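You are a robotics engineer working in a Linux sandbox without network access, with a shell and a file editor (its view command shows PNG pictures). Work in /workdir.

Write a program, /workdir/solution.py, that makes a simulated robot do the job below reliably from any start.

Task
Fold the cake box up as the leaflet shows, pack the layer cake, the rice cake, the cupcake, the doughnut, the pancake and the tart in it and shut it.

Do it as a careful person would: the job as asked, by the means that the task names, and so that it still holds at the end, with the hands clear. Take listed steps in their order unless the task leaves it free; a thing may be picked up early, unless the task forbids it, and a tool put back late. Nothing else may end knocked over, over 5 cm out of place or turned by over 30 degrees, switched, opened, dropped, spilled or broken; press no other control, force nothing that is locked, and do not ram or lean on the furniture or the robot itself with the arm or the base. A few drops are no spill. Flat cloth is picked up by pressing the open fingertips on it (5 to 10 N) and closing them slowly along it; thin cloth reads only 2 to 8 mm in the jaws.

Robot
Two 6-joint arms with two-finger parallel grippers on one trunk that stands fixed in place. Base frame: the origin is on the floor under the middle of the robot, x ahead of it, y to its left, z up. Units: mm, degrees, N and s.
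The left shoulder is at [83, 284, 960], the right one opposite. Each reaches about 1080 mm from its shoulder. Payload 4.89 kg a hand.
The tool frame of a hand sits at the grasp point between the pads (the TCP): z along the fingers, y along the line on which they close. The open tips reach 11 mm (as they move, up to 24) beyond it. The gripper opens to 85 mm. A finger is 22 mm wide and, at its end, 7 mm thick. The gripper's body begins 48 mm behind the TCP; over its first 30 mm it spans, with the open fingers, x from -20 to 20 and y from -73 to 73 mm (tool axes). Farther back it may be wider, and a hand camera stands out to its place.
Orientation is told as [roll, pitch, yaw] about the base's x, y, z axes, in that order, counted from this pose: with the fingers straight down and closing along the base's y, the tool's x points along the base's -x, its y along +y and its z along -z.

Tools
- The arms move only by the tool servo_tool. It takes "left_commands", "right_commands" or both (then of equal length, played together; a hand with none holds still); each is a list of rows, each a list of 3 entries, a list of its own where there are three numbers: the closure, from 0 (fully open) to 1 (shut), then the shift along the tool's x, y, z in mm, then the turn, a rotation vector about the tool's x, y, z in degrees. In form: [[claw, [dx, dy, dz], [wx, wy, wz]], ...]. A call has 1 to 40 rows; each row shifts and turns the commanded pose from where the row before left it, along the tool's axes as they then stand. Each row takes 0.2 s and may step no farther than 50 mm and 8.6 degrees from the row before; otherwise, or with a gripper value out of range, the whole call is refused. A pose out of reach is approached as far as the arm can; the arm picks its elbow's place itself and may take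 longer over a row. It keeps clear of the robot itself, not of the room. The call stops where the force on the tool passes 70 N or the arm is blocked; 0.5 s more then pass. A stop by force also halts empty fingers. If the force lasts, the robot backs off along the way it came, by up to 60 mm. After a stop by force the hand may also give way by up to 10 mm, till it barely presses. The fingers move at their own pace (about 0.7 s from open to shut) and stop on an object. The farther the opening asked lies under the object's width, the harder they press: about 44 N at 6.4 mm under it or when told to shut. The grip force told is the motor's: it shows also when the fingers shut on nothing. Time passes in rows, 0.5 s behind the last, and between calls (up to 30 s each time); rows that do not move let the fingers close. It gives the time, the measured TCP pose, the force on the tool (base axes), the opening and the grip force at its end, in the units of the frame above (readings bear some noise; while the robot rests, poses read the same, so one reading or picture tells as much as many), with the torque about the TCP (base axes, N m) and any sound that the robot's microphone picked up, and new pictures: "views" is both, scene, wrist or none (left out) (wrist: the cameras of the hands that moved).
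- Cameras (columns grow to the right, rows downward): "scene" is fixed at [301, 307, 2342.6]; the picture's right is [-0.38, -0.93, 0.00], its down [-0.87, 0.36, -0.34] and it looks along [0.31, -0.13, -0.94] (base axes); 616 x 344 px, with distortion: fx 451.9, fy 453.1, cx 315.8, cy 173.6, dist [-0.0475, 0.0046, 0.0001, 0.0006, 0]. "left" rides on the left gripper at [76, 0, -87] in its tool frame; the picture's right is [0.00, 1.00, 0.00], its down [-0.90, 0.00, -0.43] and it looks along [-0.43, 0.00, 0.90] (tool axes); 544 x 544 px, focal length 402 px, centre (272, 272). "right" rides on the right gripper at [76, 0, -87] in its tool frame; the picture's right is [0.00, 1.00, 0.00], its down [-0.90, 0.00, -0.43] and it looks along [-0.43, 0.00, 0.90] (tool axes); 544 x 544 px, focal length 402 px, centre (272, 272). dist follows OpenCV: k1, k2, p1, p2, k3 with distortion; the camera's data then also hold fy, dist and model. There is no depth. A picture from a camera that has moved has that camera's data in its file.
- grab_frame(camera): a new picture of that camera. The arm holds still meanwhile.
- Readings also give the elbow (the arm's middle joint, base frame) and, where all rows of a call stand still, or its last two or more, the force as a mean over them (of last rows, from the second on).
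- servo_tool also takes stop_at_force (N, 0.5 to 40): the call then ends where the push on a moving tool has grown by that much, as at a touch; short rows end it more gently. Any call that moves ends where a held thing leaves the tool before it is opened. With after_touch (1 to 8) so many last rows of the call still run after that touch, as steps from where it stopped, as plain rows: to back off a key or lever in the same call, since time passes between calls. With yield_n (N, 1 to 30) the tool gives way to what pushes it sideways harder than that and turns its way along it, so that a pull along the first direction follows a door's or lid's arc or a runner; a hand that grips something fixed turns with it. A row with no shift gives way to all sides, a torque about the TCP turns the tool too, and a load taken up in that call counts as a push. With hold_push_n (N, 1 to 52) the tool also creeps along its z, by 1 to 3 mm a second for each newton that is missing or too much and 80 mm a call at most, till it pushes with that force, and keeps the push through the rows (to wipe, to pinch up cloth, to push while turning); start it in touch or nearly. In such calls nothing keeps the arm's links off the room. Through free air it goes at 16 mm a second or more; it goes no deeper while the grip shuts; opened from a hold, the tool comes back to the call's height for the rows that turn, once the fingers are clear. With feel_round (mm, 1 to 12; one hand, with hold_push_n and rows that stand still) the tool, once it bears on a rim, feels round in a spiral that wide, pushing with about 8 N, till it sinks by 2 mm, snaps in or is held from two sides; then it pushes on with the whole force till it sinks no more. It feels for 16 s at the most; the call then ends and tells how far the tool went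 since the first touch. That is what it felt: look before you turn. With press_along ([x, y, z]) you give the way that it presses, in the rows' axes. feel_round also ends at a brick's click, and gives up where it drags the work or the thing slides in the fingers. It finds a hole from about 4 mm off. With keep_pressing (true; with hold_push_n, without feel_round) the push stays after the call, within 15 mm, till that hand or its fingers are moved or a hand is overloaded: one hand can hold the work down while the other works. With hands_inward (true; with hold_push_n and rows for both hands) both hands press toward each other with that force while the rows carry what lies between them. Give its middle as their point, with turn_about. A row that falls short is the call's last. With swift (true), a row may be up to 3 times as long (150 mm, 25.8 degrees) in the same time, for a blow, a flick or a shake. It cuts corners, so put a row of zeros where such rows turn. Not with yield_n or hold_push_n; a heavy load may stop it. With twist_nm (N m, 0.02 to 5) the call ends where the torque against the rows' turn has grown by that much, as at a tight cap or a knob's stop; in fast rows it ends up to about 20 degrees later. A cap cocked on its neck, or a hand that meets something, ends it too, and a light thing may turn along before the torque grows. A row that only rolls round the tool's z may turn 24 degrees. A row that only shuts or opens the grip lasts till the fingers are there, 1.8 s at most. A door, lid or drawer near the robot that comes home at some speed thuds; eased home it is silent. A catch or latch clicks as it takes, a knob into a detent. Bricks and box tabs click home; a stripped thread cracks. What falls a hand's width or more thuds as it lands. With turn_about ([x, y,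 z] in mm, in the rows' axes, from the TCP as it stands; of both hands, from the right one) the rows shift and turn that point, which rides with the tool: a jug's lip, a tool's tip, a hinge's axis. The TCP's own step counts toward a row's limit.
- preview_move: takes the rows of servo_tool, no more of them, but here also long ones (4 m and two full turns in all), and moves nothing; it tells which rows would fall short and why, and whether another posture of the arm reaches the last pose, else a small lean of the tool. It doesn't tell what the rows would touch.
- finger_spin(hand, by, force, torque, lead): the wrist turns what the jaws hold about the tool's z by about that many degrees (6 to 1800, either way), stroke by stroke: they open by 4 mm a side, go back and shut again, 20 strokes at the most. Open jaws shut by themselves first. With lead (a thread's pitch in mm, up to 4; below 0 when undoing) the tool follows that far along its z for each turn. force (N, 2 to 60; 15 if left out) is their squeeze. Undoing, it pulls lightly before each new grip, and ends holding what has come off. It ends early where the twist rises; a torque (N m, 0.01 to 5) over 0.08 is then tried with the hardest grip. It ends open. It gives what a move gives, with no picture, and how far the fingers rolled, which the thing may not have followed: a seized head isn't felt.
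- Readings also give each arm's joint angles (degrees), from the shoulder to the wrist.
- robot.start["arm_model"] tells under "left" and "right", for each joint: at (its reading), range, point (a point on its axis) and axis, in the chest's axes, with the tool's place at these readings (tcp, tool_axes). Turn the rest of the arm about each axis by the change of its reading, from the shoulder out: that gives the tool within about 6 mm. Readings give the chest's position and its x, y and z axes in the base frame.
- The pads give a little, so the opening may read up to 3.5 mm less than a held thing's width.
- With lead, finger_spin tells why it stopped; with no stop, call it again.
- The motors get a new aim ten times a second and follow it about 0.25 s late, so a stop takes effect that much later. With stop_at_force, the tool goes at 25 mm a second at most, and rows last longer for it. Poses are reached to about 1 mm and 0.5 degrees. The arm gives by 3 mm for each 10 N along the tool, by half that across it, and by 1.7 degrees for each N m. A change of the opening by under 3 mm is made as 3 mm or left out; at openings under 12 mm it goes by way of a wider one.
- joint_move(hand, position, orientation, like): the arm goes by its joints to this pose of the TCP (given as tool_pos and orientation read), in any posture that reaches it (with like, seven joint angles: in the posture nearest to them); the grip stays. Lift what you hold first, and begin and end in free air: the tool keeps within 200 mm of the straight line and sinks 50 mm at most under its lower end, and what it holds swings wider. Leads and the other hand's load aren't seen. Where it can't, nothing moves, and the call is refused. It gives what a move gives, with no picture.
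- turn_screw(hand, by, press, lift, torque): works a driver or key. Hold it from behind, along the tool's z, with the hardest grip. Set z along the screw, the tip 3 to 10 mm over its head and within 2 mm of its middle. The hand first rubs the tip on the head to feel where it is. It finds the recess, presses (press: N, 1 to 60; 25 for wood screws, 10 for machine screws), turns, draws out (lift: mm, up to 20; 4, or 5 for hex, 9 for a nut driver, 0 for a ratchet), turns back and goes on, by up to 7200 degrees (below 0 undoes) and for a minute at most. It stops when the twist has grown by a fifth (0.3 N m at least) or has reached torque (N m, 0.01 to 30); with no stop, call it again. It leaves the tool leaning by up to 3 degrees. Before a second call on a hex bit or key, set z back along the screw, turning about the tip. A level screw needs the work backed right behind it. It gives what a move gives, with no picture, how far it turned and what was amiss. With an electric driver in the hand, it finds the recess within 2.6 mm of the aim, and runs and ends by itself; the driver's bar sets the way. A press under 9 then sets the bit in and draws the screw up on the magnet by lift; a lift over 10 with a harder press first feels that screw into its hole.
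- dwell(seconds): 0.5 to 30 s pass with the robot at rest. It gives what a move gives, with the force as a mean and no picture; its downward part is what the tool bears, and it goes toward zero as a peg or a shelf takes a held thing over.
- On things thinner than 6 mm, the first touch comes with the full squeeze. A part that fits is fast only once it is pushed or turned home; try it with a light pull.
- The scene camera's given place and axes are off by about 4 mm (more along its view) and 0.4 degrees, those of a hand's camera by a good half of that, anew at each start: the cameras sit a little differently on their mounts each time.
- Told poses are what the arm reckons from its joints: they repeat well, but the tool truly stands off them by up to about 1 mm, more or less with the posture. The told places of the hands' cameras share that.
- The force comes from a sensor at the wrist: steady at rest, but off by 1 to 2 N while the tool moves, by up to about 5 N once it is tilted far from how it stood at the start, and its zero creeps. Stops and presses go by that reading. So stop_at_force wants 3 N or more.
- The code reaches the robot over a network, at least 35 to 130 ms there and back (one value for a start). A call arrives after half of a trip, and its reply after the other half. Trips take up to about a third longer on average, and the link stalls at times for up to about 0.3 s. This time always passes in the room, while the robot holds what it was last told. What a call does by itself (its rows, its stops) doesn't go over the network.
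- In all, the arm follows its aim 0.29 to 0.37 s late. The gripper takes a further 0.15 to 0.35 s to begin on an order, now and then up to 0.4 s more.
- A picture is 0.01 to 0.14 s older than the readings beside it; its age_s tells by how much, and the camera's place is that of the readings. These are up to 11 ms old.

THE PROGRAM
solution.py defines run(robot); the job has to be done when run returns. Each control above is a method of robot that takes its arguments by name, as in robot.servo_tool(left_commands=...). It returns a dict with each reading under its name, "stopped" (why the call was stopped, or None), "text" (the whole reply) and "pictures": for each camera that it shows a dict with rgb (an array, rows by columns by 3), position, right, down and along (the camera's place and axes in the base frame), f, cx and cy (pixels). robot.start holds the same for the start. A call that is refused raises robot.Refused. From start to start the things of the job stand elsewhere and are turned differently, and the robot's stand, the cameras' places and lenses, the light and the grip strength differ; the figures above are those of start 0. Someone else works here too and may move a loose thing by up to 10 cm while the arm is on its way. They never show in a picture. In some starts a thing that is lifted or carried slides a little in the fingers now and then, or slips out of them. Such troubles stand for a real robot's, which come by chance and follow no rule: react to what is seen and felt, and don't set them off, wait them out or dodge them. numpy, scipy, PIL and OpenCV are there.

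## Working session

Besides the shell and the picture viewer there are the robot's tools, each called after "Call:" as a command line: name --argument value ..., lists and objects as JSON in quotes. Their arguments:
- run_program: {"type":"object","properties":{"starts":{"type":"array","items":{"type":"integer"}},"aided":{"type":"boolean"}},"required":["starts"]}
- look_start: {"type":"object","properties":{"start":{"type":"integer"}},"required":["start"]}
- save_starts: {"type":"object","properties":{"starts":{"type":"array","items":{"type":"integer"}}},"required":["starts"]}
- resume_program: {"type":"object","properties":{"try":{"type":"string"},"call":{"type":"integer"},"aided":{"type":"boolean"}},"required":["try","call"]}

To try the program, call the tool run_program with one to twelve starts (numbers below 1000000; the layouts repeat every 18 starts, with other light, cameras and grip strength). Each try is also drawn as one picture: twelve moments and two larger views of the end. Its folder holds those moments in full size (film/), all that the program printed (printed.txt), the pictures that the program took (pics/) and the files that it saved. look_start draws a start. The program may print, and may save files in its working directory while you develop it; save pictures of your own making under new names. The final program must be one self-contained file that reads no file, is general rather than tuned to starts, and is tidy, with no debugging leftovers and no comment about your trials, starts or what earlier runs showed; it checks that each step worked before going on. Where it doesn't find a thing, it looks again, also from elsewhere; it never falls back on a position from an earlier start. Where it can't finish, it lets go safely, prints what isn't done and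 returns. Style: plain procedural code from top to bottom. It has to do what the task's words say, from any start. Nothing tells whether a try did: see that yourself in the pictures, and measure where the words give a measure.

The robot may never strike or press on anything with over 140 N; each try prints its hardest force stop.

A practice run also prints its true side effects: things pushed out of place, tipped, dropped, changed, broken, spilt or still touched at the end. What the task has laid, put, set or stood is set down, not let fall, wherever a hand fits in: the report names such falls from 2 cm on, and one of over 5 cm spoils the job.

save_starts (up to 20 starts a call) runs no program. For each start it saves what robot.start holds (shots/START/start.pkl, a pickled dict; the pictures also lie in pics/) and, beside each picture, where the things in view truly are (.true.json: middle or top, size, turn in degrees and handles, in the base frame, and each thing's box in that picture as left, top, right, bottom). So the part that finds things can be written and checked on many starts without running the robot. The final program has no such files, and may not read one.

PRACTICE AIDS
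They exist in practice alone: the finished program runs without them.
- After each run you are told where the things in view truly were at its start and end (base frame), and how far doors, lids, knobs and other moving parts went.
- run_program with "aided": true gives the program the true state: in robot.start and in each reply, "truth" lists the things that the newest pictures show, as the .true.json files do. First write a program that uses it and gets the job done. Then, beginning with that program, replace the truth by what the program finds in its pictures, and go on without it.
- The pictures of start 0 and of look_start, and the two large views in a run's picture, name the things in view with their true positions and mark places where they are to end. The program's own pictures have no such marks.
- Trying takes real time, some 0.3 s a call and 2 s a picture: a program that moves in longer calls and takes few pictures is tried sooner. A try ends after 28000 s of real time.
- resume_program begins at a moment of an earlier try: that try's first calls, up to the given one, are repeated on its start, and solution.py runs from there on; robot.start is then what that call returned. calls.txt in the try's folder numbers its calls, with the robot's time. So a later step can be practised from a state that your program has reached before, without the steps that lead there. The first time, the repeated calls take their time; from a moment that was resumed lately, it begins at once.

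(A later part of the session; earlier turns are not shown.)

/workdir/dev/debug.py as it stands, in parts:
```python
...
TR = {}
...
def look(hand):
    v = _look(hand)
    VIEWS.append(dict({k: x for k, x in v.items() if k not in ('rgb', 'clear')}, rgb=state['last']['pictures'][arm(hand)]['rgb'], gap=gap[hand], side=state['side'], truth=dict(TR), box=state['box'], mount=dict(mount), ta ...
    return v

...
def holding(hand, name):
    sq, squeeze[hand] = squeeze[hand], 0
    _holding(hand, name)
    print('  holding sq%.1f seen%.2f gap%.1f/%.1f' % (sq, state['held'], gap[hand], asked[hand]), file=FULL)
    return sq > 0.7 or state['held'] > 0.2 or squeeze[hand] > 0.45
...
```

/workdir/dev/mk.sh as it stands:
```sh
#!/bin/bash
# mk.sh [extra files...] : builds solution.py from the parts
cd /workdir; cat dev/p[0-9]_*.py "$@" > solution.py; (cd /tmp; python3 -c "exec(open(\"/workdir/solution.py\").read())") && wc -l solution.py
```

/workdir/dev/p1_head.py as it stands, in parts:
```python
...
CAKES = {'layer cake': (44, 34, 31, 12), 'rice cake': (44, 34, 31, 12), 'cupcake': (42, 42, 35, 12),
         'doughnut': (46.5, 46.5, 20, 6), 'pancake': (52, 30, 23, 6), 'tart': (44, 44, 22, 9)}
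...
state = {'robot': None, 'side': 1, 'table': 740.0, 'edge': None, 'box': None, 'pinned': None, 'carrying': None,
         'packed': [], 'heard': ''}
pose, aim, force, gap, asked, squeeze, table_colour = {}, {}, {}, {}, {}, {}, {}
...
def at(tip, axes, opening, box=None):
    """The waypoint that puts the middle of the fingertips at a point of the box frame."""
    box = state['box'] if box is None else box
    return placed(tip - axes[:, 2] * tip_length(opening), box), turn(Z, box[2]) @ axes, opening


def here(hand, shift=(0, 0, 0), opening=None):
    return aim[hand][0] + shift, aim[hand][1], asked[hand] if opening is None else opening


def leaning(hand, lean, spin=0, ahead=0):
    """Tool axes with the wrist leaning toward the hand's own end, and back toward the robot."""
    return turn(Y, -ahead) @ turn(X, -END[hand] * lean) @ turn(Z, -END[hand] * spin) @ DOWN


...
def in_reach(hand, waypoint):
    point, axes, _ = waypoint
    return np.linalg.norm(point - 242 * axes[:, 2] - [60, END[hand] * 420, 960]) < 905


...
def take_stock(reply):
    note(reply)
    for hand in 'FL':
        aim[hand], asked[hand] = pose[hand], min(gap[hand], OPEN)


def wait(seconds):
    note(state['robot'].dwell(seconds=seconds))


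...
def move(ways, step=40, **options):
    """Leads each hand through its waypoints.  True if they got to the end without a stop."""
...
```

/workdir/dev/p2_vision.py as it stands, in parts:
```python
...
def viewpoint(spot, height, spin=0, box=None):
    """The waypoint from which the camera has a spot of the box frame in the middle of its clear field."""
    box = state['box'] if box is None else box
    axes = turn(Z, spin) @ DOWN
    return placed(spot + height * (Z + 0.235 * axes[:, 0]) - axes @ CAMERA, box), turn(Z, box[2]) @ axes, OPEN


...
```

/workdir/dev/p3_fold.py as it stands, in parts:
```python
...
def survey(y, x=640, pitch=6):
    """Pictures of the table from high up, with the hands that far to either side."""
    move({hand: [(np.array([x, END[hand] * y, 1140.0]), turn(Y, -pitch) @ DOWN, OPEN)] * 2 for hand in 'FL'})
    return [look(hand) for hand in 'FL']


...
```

View /tmp/a.png

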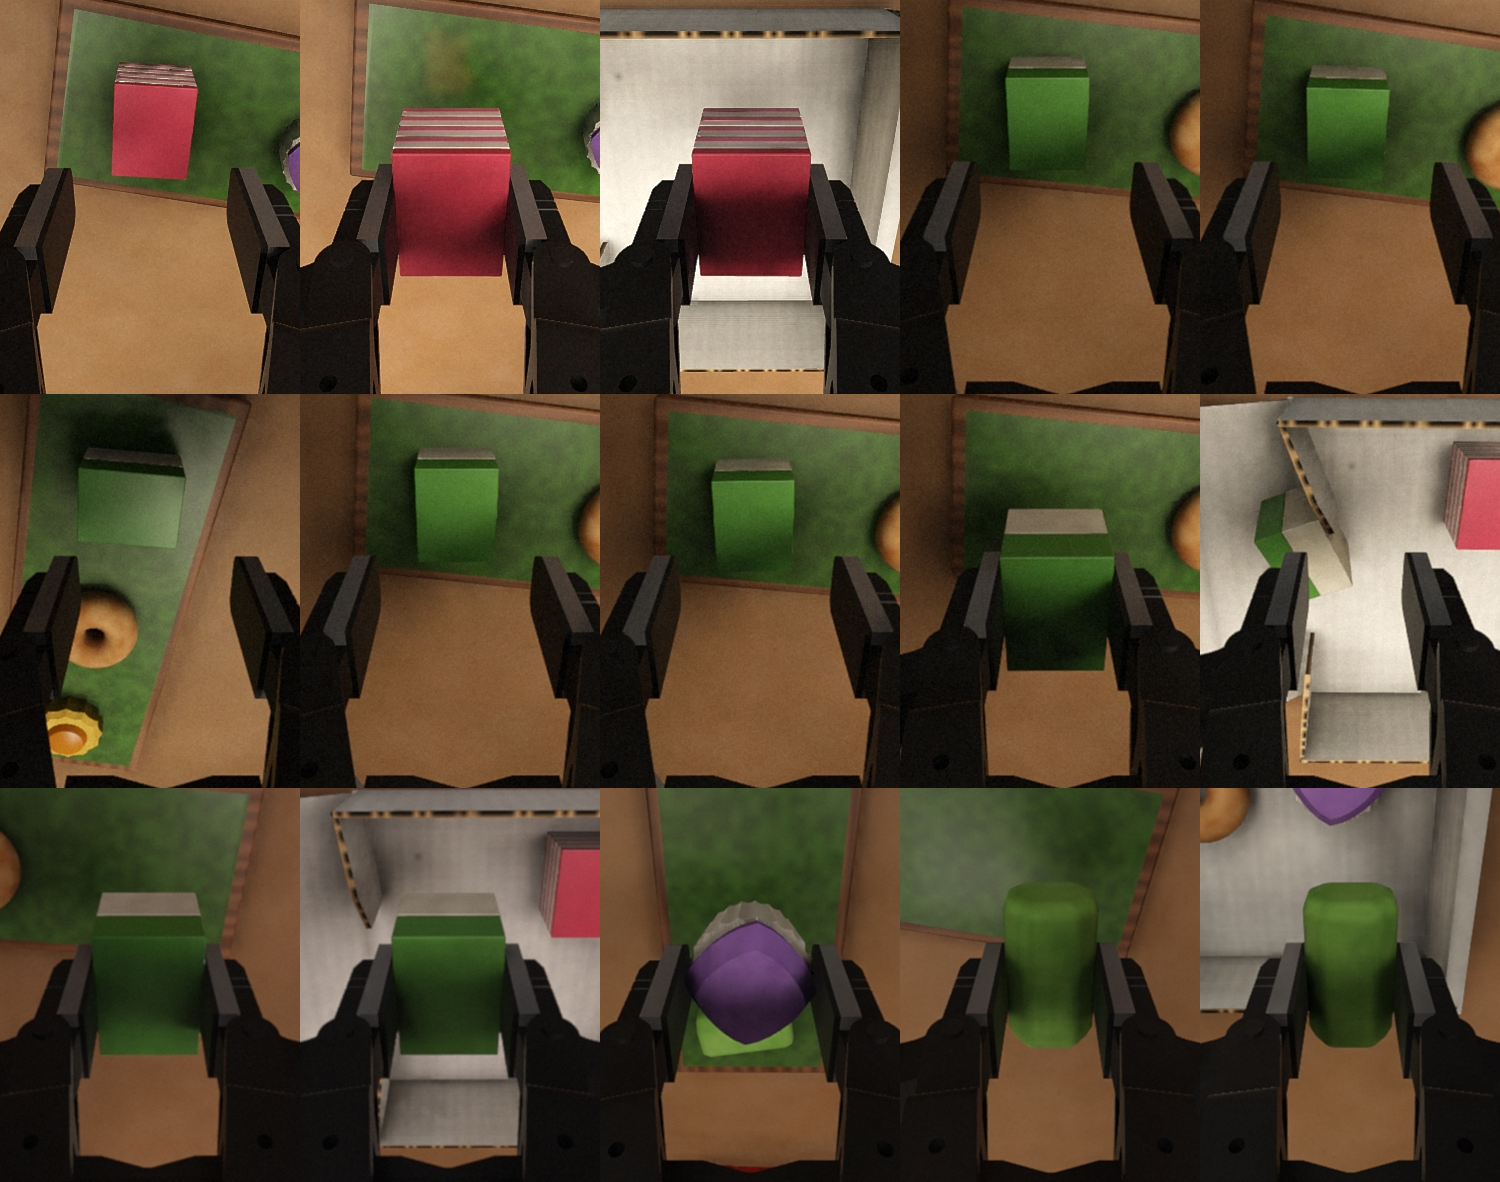

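```bash
cd /workdir
cat > dev/exp_grip.py <<'E'

def resumed(robot):
    state['robot'] = robot
    take_stock(robot.start)
    state['box'] = np.zeros(3)
    for y in (380, 520):
        survey(y, 660)
    out = open('grip.txt', 'w')
    k = 0
    for name in CAKES:
        for squash, pre in ((2.7, 2), (2.7, 0.5), (3.6, 0.2)):
            t = TR[name]; c = np.array(t['centre'], float); hand = 'L' if c[1] > 0 else 'F'
            across = CAKES[name][1]
            frame = np.array([c[0], c[1] + 1.5, (t['yaw'] + 92) % 180 - 90]); axes = leaning(hand, 0, 0, 0)
            above = lambda z, opening=across + 16, y=0: at(np.array([0, y, z]), axes, opening, frame)
            if not in_reach(hand, above(85)): break
            move({hand: [above(170)] * 2}); look(hand)
            h = 10 + CAKES[name][3]
            move({hand: [above(60), above(h)]}, step=15)
            n0 = state['calls']
            move({hand: [above(h, across + pre)] * 5}); r0 = (gap[hand], squeeze[hand])
            move({hand: [above(h, across - squash)] * 5}); stops = state['calls'] - n0 - 2
            series = ['%.1f/%.1f' % (gap[hand], squeeze[hand])]
            move({hand: [above(h + 22, asked[hand])]}, step=12); series.append('%.1f' % squeeze[hand])
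            for i in range(8):
                wait(0.5); series.append('%.1f' % squeeze[hand])
            look(hand); z0 = TR[name]['centre'][2]
            n0 = state['calls']
            for i in range(3):
                move({hand: [above(h + 22, asked[hand], y) for y in (0,)] + [at(np.array([x, 0, h + 22]), axes, asked[hand], frame) for x in (-30, -60, -30, 0, -30, -60, -30, 0)]}, step=30); series.append('m%.1f' % squeeze[hand])
            stops2 = state['calls'] - n0 - 3
            look(hand); z1 = TR[name]['centre'][2]
            move({hand: [above(h + z0 - z1, asked[hand])]}, step=4)
            move({hand: [here(hand, opening=across + 10)] * 5})
            move({hand: [above(60, across + 10), above(170)]}, step=20)
            print(name[:5], squash, pre, 'pre%.1f/%.1f' % r0, 'stops', stops, stops2, *series, 'z', z0 - c[2], z1 - c[2], file=out, flush=True)
        look(hand)
E
dev/mk.sh dev/debug.py dev/exp_grip.py
```

```text
1174 solution.py
```

Call:
run_program --starts '[2,6]' --aided true

```text
start 2: the program ran to its end; ended at 607 s after 413 calls; force stops 0; side effects: none; picture: runs/050_start2/film.png
truly, at the start (base frame, mm): cake box middle [838.0, 115.0, 741.0], turned 154.0 degrees; layer cake middle [810.0, 428.0, 765.0], turned -34.0 degrees; cake box inside top [837.0, 114.0, 743.0], turned 154.0 degrees; rice cake middle [746.0, -427.0, 765.0], turned -20.0 degrees; cupcake middle [868.0, 490.0, 767.0], turned -46.0 degrees; doughnut middle [788.0, -353.0, 760.0], turned -32.0 degrees; pancake middle [927.0, 552.0, 761.0], turned -31.0 degrees; tart middle [829.0, -278.0, 761.0], turned -17.0 degrees; cake box lid flap middle [706.0, -157.0, 741.0], turned to 0.0 degrees (shut 90.0, open 0.0); cake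 box right front ear middle [777.0, 264.0, 741.0], turned to -0.0 degrees (shut 90.0, open 0.0); cake box right lid wing middle [647.0, -25.0, 741.0], turned to 0.0 degrees (shut 90.0, open 0.0); cake box lid middle [748.0, -70.0, 741.0], turned to 0.0 degrees (shut 90.0, open 0.0); leaf board middle [788.0, -353.0, 745.0], turned -27.0 degrees; leaf board middle [868.0, 490.0, 745.0], turned -41.0 degrees; cake box right side middle [729.0, 168.0, 741.0], turned to 0.0 degrees (shut 90.0, open 0.0); cake box left lid wing middle [846.0, -122.0, 741.0], turned to 0.0 degrees (shut 90.0, open 0.0)
truly, at the end (base frame, mm): cake box middle [838.0, 115.0, 741.0], turned 154.0 degrees; layer cake middle [812.0, 432.0, 765.0], turned -28.0 degrees; rice cake middle [746.0, -422.0, 765.0], turned -14.0 degrees; cupcake middle [870.0, 493.0, 767.0], turned -46.0 degrees; doughnut middle [789.0, -347.0, 760.0], turned -24.0 degrees; pancake middle [929.0, 556.0, 761.0], turned -25.0 degrees; tart middle [831.0, -272.0, 761.0], turned -18.0 degrees; leaf board middle [788.0, -353.0, 745.0], turned -27.0 degrees; leaf board middle [868.0, 490.0, 745.0], turned -41.0 degrees; cake box left lid wing middle [846.0, -122.0, 741.0], turned to 0.0 degrees (shut 90.0, open 0.0); cake box lid flap middle [706.0, -157.0, 741.0], turned to 0.0 degrees (shut 90.0, open 0.0); cake box lid middle [748.0, -70.0, 741.0], turned to 0.0 degrees (shut 90.0, open 0.0); market basket middle [1200.0, 520.0, 795.0], turned -95.0 degrees; cake box back wall middle [792.0, 20.0, 741.0], turned to -0.0 degrees (shut 90.0, open 0.0); cake box inner wall middle [908.0, 259.0, 741.0], turned to 0.0 degrees (shut 90.0, open 0.0); cake box right lid wing middle [647.0, -25.0, 741.0], turned to 0.0 degrees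 (shut 90.0, open 0.0)
truly, parts that move: cake box lid flap turns from 90 (shut) to 0 (open) degrees: 0 at the start, 0 to 0 on the way, 0 at the end; cake box right front ear turns from 90 (shut) to 0 (open) degrees: -0 at the start, -0 to -0 on the way, -0 at the end; cake box right lid wing turns from 90 (shut) to 0 (open) degrees: 0 at the start, 0 to 0 on the way, 0 at the end; cake box lid turns from 90 (shut) to 0 (open) degrees: 0 at the start, 0 to 0 on the way, 0 at the end; cake box right side turns from 90 (shut) to 0 (open) degrees: 0 at the start, 0 to 0 on the way, 0 at the end; cake box left lid wing turns from 90 (shut) to 0 (open) degrees: 0 at the start, 0 to 0 on the way, 0 at the end; cake box inner wall turns from 90 (shut) to 0 (open) degrees: 0 at the start, 0 to 0 on the way, 0 at the end; cake box wall top turns from 90 (shut) to 0 (open) degrees: -0 at the start, -0 to -0 on the way, -0 at the end

start 6: the program ran to its end; ended at 638 s after 413 calls; force stops 0; side effects: none; picture: runs/050_start6/film.png
truly, at the start (base frame, mm): cake box middle [767.0, 5.0, 741.0], turned -161.0 degrees; layer cake middle [711.0, 414.0, 765.0], turned -85.0 degrees; cake box inside top [767.0, 3.0, 743.0], turned -161.0 degrees; rice cake middle [755.0, -373.0, 765.0], turned -153.0 degrees; cupcake middle [796.0, 407.0, 767.0], turned -97.0 degrees; doughnut middle [781.0, -455.0, 760.0], turned -165.0 degrees; pancake middle [881.0, 401.0, 761.0], turned -82.0 degrees; tart middle [807.0, -536.0, 761.0], turned -150.0 degrees; cake box inner wall middle [716.0, 156.0, 741.0], turned to 0.0 degrees (shut 90.0, open 0.0); cake box wall top middle [725.0, 131.0, 741.0], turned to -0.0 degrees (shut 90.0, open 0.0);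 cake box right front ear middle [618.0, 68.0, 741.0], turned to -0.0 degrees (shut 90.0, open 0.0); cake box front wall middle [733.0, 105.0, 741.0], turned to -0.0 degrees (shut 90.0, open 0.0); cake box left front ear middle [847.0, 145.0, 741.0], turned to -0.0 degrees (shut 90.0, open 0.0); leaf board middle [796.0, 407.0, 745.0], turned -92.0 degrees; cake box right back ear middle [686.0, -133.0, 741.0], turned to 0.0 degrees (shut 90.0, open 0.0); cake box right lid wing middle [729.0, -229.0, 741.0], turned to 0.0 degrees (shut 90.0, open 0.0)
truly, at the end (base frame, mm): cake box middle [767.0, 5.0, 741.0], turned -161.0 degrees; layer cake middle [711.0, 413.0, 765.0], turned -79.0 degrees; cake box inside top [767.0, 3.0, 743.0], turned -161.0 degrees; rice cake middle [755.0, -373.0, 765.0], turned -147.0 degrees; cupcake middle [796.0, 408.0, 767.0], turned -97.0 degrees; doughnut middle [780.0, -453.0, 760.0], turned -160.0 degrees; pancake middle [884.0, 403.0, 761.0], turned -76.0 degrees; tart middle [797.0, -539.0, 761.0], turned -153.0 degrees; leaf board middle [781.0, -455.0, 745.0], turned -160.0 degrees; leaf board middle [796.0, 407.0, 745.0], turned -92.0 degrees; market basket middle [1150.0, 470.0, 795.0], turned -95.0 degrees; cake box lid flap middle [863.0, -282.0, 741.0], turned to 0.0 degrees (shut 90.0, open 0.0); cake box left front ear middle [847.0, 145.0, 741.0], turned to -0.0 degrees (shut 90.0, open 0.0); cake box inner wall middle [716.0, 156.0, 741.0], turned to 0.0 degrees (shut 90.0, open 0.0); cake box right lid wing middle [729.0, -229.0, 741.0], turned to 0.0 degrees (shut 90.0, open 0.0); cake box wall top middle [725.0, 131.0, 741.0], turned to -0.0 degrees (shut 90.0, open 0.0)
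truly, parts that move: cake box inner wall turns from 90 (shut) to 0 (open) degrees: 0 at the start, 0 to 0 on the way, 0 at the end; cake box wall top turns from 90 (shut) to 0 (open) degrees: -0 at the start, -0 to -0 on the way, -0 at the end; cake box right front ear turns from 90 (shut) to 0 (open) degrees: -0 at the start, -0 to -0 on the way, -0 at the end; cake box front wall turns from 90 (shut) to 0 (open) degrees: -0 at the start, -0 to -0 on the way, -0 at the end; cake box left front ear turns from 90 (shut) to 0 (open) degrees: -0 at the start, -0 to -0 on the way, -0 at the end; cake box right back ear turns from 90 (shut) to 0 (open) degrees: 0 at the start, 0 to 0 on the way, 0 at the end; cake box right lid wing turns from 90 (shut) to 0 (open) degrees: 0 at the start, 0 to 0 on the way, 0 at the end; cake box left side turns from 90 (shut) to 0 (open) degrees: 0 at the start, 0 to 0 on the way, 0 at the end
```

```bash
cd /workdir; cat runs/050*/grip.txt; cat runs/050*/trace.txt | cut -c1-150 | sort | uniq -c
```

```text
layer 2.7 2 pre36.4/0.0 stops 0 0 32.0/1.3 1.8 1.0 0.8 0.8 0.8 1.4 1.0 1.1 0.7 m1.4 m1.5 m1.0 z 23.0 23.0
layer 2.7 0.5 pre34.7/0.0 stops 1 0 31.7/1.0 0.7 1.3 1.0 0.9 1.2 1.1 1.1 1.2 1.1 m0.9 m0.8 m1.1 z 23.0 24.0
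layer 3.6 0.2 pre34.4/0.0 stops 1 0 31.1/0.8 0.5 0.7 0.9 0.8 0.9 0.5 0.7 1.0 0.6 m0.2 m0.8 m1.0 z 22.0 22.0
rice  2.7 2 pre36.4/0.2 stops 0 0 31.7/0.8 1.0 1.1 0.9 1.3 0.4 0.9 0.6 1.3 0.6 m1.4 m0.8 m0.9 z 22.0 22.0
rice  2.7 0.5 pre34.7/0.0 stops 1 0 31.7/0.9 1.2 1.0 0.7 1.0 1.3 0.9 0.7 1.0 1.3 m1.3 m0.4 m0.8 z 22.0 19.0
rice  3.6 0.2 pre34.4/0.0 stops 0 0 30.8/0.7 0.7 1.0 0.9 0.9 0.5 1.0 1.4 0.7 0.8 m1.4 m0.7 m1.2 z 22.0 22.0
cupca 2.7 2 pre43.9/0.0 stops 0 0 40.0/1.1 1.4 1.6 1.0 0.9 0.6 1.2 1.9 0.9 0.9 m0.9 m0.8 m0.9 z 22.0 24.0
cupca 2.7 0.5 pre42.8/0.3 stops 0 0 39.6/1.9 1.7 1.6 1.3 1.4 1.8 1.2 1.6 1.3 0.9 m1.7 m1.6 m1.8 z 22.0 22.0
cupca 3.6 0.2 pre42.5/0.1 stops 0 0 38.9/2.8 1.3 1.2 1.7 2.1 2.1 1.8 2.1 1.7 1.6 m2.2 m1.7 m1.8 z 23.0 23.0
dough 2.7 2 pre48.8/0.1 stops 0 0 44.5/1.0 0.9 1.8 1.0 2.0 1.2 1.4 1.2 1.5 0.9 m1.4 m1.2 m1.0 z 22.0 21.0
dough 2.7 0.5 pre47.2/0.0 stops 0 1 44.5/1.7 2.3 1.5 1.6 1.6 1.6 0.1 0.0 0.1 0.0 m0.0 m0.0 m0.0 z 0.0 0.0
dough 3.6 0.2 pre46.8/0.0 stops 0 0 43.6/1.0 1.1 1.0 0.8 1.0 1.3 1.1 1.2 1.1 1.5 m0.8 m1.4 m1.4 z 22.0 22.0
panca 2.7 2 pre32.4/0.1 stops 0 0 28.1/1.6 1.1 1.1 1.6 1.1 1.3 1.4 0.8 1.2 1.3 m0.6 m1.7 m0.9 z 23.0 22.0
panca 2.7 0.5 pre30.8/0.0 stops 0 0 27.5/1.6 2.0 1.5 1.5 1.2 1.2 1.5 1.4 1.3 1.1 m1.6 m1.5 m1.1 z 22.0 22.0
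panca 3.6 0.2 pre30.4/0.0 stops 0 0 27.2/1.9 1.5 1.7 1.8 1.4 1.9 1.5 1.2 1.6 1.6 m2.0 m1.9 m1.2 z 22.0 22.0
tart 2.7 2 pre46.4/0.0 stops 1 0 41.6/1.0 1.3 0.7 0.6 0.6 1.0 1.0 1.2 0.7 0.7 m1.3 m1.0 m1.4 z 22.0 21.0
tart 2.7 0.5 pre44.5/0.1 stops 0 0 41.9/1.1 1.0 0.9 1.1 0.6 0.3 0.9 0.9 0.6 0.7 m0.3 m1.5 m0.6 z 22.0 22.0
tart 3.6 0.2 pre43.9/0.6 stops 0 0 40.9/1.3 1.1 1.2 1.3 0.9 1.6 1.5 1.6 1.0 1.4 m1.3 m1.8 m1.4 z 22.0 22.0
layer 2.7 2 pre36.4/0.0 stops 0 0 31.8/0.6 1.1 1.1 1.3 1.1 0.9 0.9 1.3 0.6 1.4 m0.8 m1.1 m1.0 z 23.0 22.0
layer 2.7 0.5 pre34.6/0.1 stops 0 0 31.5/1.2 1.4 1.4 0.4 1.8 1.4 0.8 1.3 0.8 0.9 m1.4 m1.3 m1.2 z 22.0 21.0
layer 3.6 0.2 pre34.3/0.1 stops 1 0 31.1/1.1 0.9 0.7 1.1 0.8 0.9 1.4 0.9 0.6 0.8 m1.5 m0.6 m0.9 z 23.0 23.0
rice  2.7 2 pre36.4/0.0 stops 0 0 31.8/0.9 0.8 1.2 0.8 1.2 1.2 0.9 1.3 1.5 0.9 m1.0 m1.2 m0.9 z 22.0 22.0
rice  2.7 0.5 pre34.6/0.0 stops 0 0 31.5/1.6 1.2 1.4 0.9 1.8 1.7 0.9 0.9 1.4 1.2 m1.5 m1.2 m1.1 z 22.0 22.0
rice  3.6 0.2 pre34.3/0.1 stops 0 0 31.1/1.5 1.6 1.3 1.5 1.7 1.5 1.4 1.4 1.2 1.2 m1.0 m1.5 m2.2 z 22.0 23.0
cupca 2.7 2 pre44.1/0.0 stops 0 0 39.9/1.6 0.9 1.5 1.3 1.3 1.3 0.7 1.6 1.8 1.4 m1.5 m1.2 m2.1 z 22.0 22.0
cupca 2.7 0.5 pre42.7/0.0 stops 0 0 39.5/1.5 0.9 0.6 1.3 1.1 0.8 1.2 1.2 1.5 1.5 m1.5 m0.8 m1.2 z 23.0 23.0
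cupca 3.6 0.2 pre42.3/0.1 stops 0 0 38.8/1.7 1.6 1.7 1.7 1.6 1.5 1.9 2.0 2.1 1.7 m2.4 m2.1 m1.2 z 23.0 23.0
dough 2.7 2 pre47.9/0.1 stops 1 0 44.8/1.4 1.6 1.9 2.2 1.6 2.0 1.9 1.5 1.6 2.0 m2.1 m1.6 m0.9 z 22.0 20.0
dough 2.7 0.5 pre46.5/0.1 stops 0 0 44.1/0.6 0.9 1.3 1.4 1.4 1.8 1.3 1.0 0.9 1.5 m1.6 m1.3 m1.0 z 21.0 15.0
dough 3.6 0.2 pre46.5/0.0 stops 0 0 43.8/1.5 1.2 1.1 1.3 1.0 0.8 0.9 0.9 1.0 1.3 m1.3 m1.0 m1.0 z 22.0 22.0
panca 2.7 2 pre32.5/0.1 stops 0 0 28.0/0.9 1.3 0.8 0.8 0.6 1.5 0.6 1.4 1.0 1.2 m1.0 m1.5 m0.3 z 22.0 23.0
panca 2.7 0.5 pre30.8/0.0 stops 0 0 27.6/1.5 1.6 1.0 1.2 1.1 1.2 1.5 1.0 0.9 1.4 m1.4 m0.9 m1.1 z 23.0 23.0
panca 3.6 0.2 pre30.4/0.1 stops 1 0 26.9/0.3 0.9 0.6 0.5 0.5 0.7 0.5 0.3 0.4 0.5 m0.1 m0.7 m0.4 z 24.0 24.0
tart 2.7 2 pre46.5/0.1 stops 0 0 44.1/0.0 0.3 0.8 0.2 0.7 0.7 0.4 1.0 0.8 1.0 m0.9 m0.9 m0.5 z 22.0 22.0
tart 2.7 0.5 pre44.8/0.0 stops 0 0 41.6/0.8 1.0 0.8 1.1 0.7 0.9 0.8 0.3 0.4 1.3 m1.1 m1.1 m1.4 z 22.0 21.0
tart 3.6 0.2 pre44.4/0.1 stops 0 1 41.3/0.6 1.6 0.7 1.1 0.7 2.1 1.0 0.8 1.0 1.2 m0.0 m0.1 m0.1 z 22.0 0.0
```

```bash
cd /workdir && ls dev runs | head -150 && cat dev/mk.sh dev/lg.sh
```

```text
dev:
base.py
data.py
debug.py
exp_grip.py
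geom.py
handrect.py
lay.py
lg.sh
lib.py
mk.sh
p1_head.py
p2_vision.py
p3_fold.py
p4_pack.py
p5_run.py
rect.py
res.py
run1.py
steps.py
t_blank.py
t_cake.py
t_cake2.py
t_col.py
t_edge.py
t_out.py
t_reach.py
t_set.py
views.py

runs:
002_start1
003_start0
004_start0
005_start0
006_start0
007_start0
008_start0
009_start0
010_start0
011_start0
012_start0
013_start0
014_start0
015_start0
016_start0
017_start0
018_start0
019_start0
020_start0
021_start0
022_start0
023_start0
024_start0
025_start0
026_start0
027_start0
028_start0
029_start0
030_start0
031_start0
032_start0
033_start0
034_start0
035_start0
036_start0
037_start0
038_start0
039_start0
040_start0
042_start1
043_start1
044_start1
045_start1
046_start0
046_start1
047_start0
048_start0
049_start13
049_start2
049_start6
049_start8
050_start2
050_start6
#!/bin/bash
# mk.sh [extra files...] : builds solution.py from the parts
cd /workdir; cat dev/p[0-9]_*.py "$@" > solution.py; (cd /tmp; python3 -c "exec(open(\"/workdir/solution.py\").read())") && wc -l solution.py
#!/bin/bash
# lg.sh run from to
cut -c1-220 /workdir/runs/$1*/log.txt | sed 's/  */ /g; s/\[ /[/g; s/\. / /g; s/\.\]/]/g' | awk -v a=$2 -v b=$3 '$1>=a && $1<=b'
```

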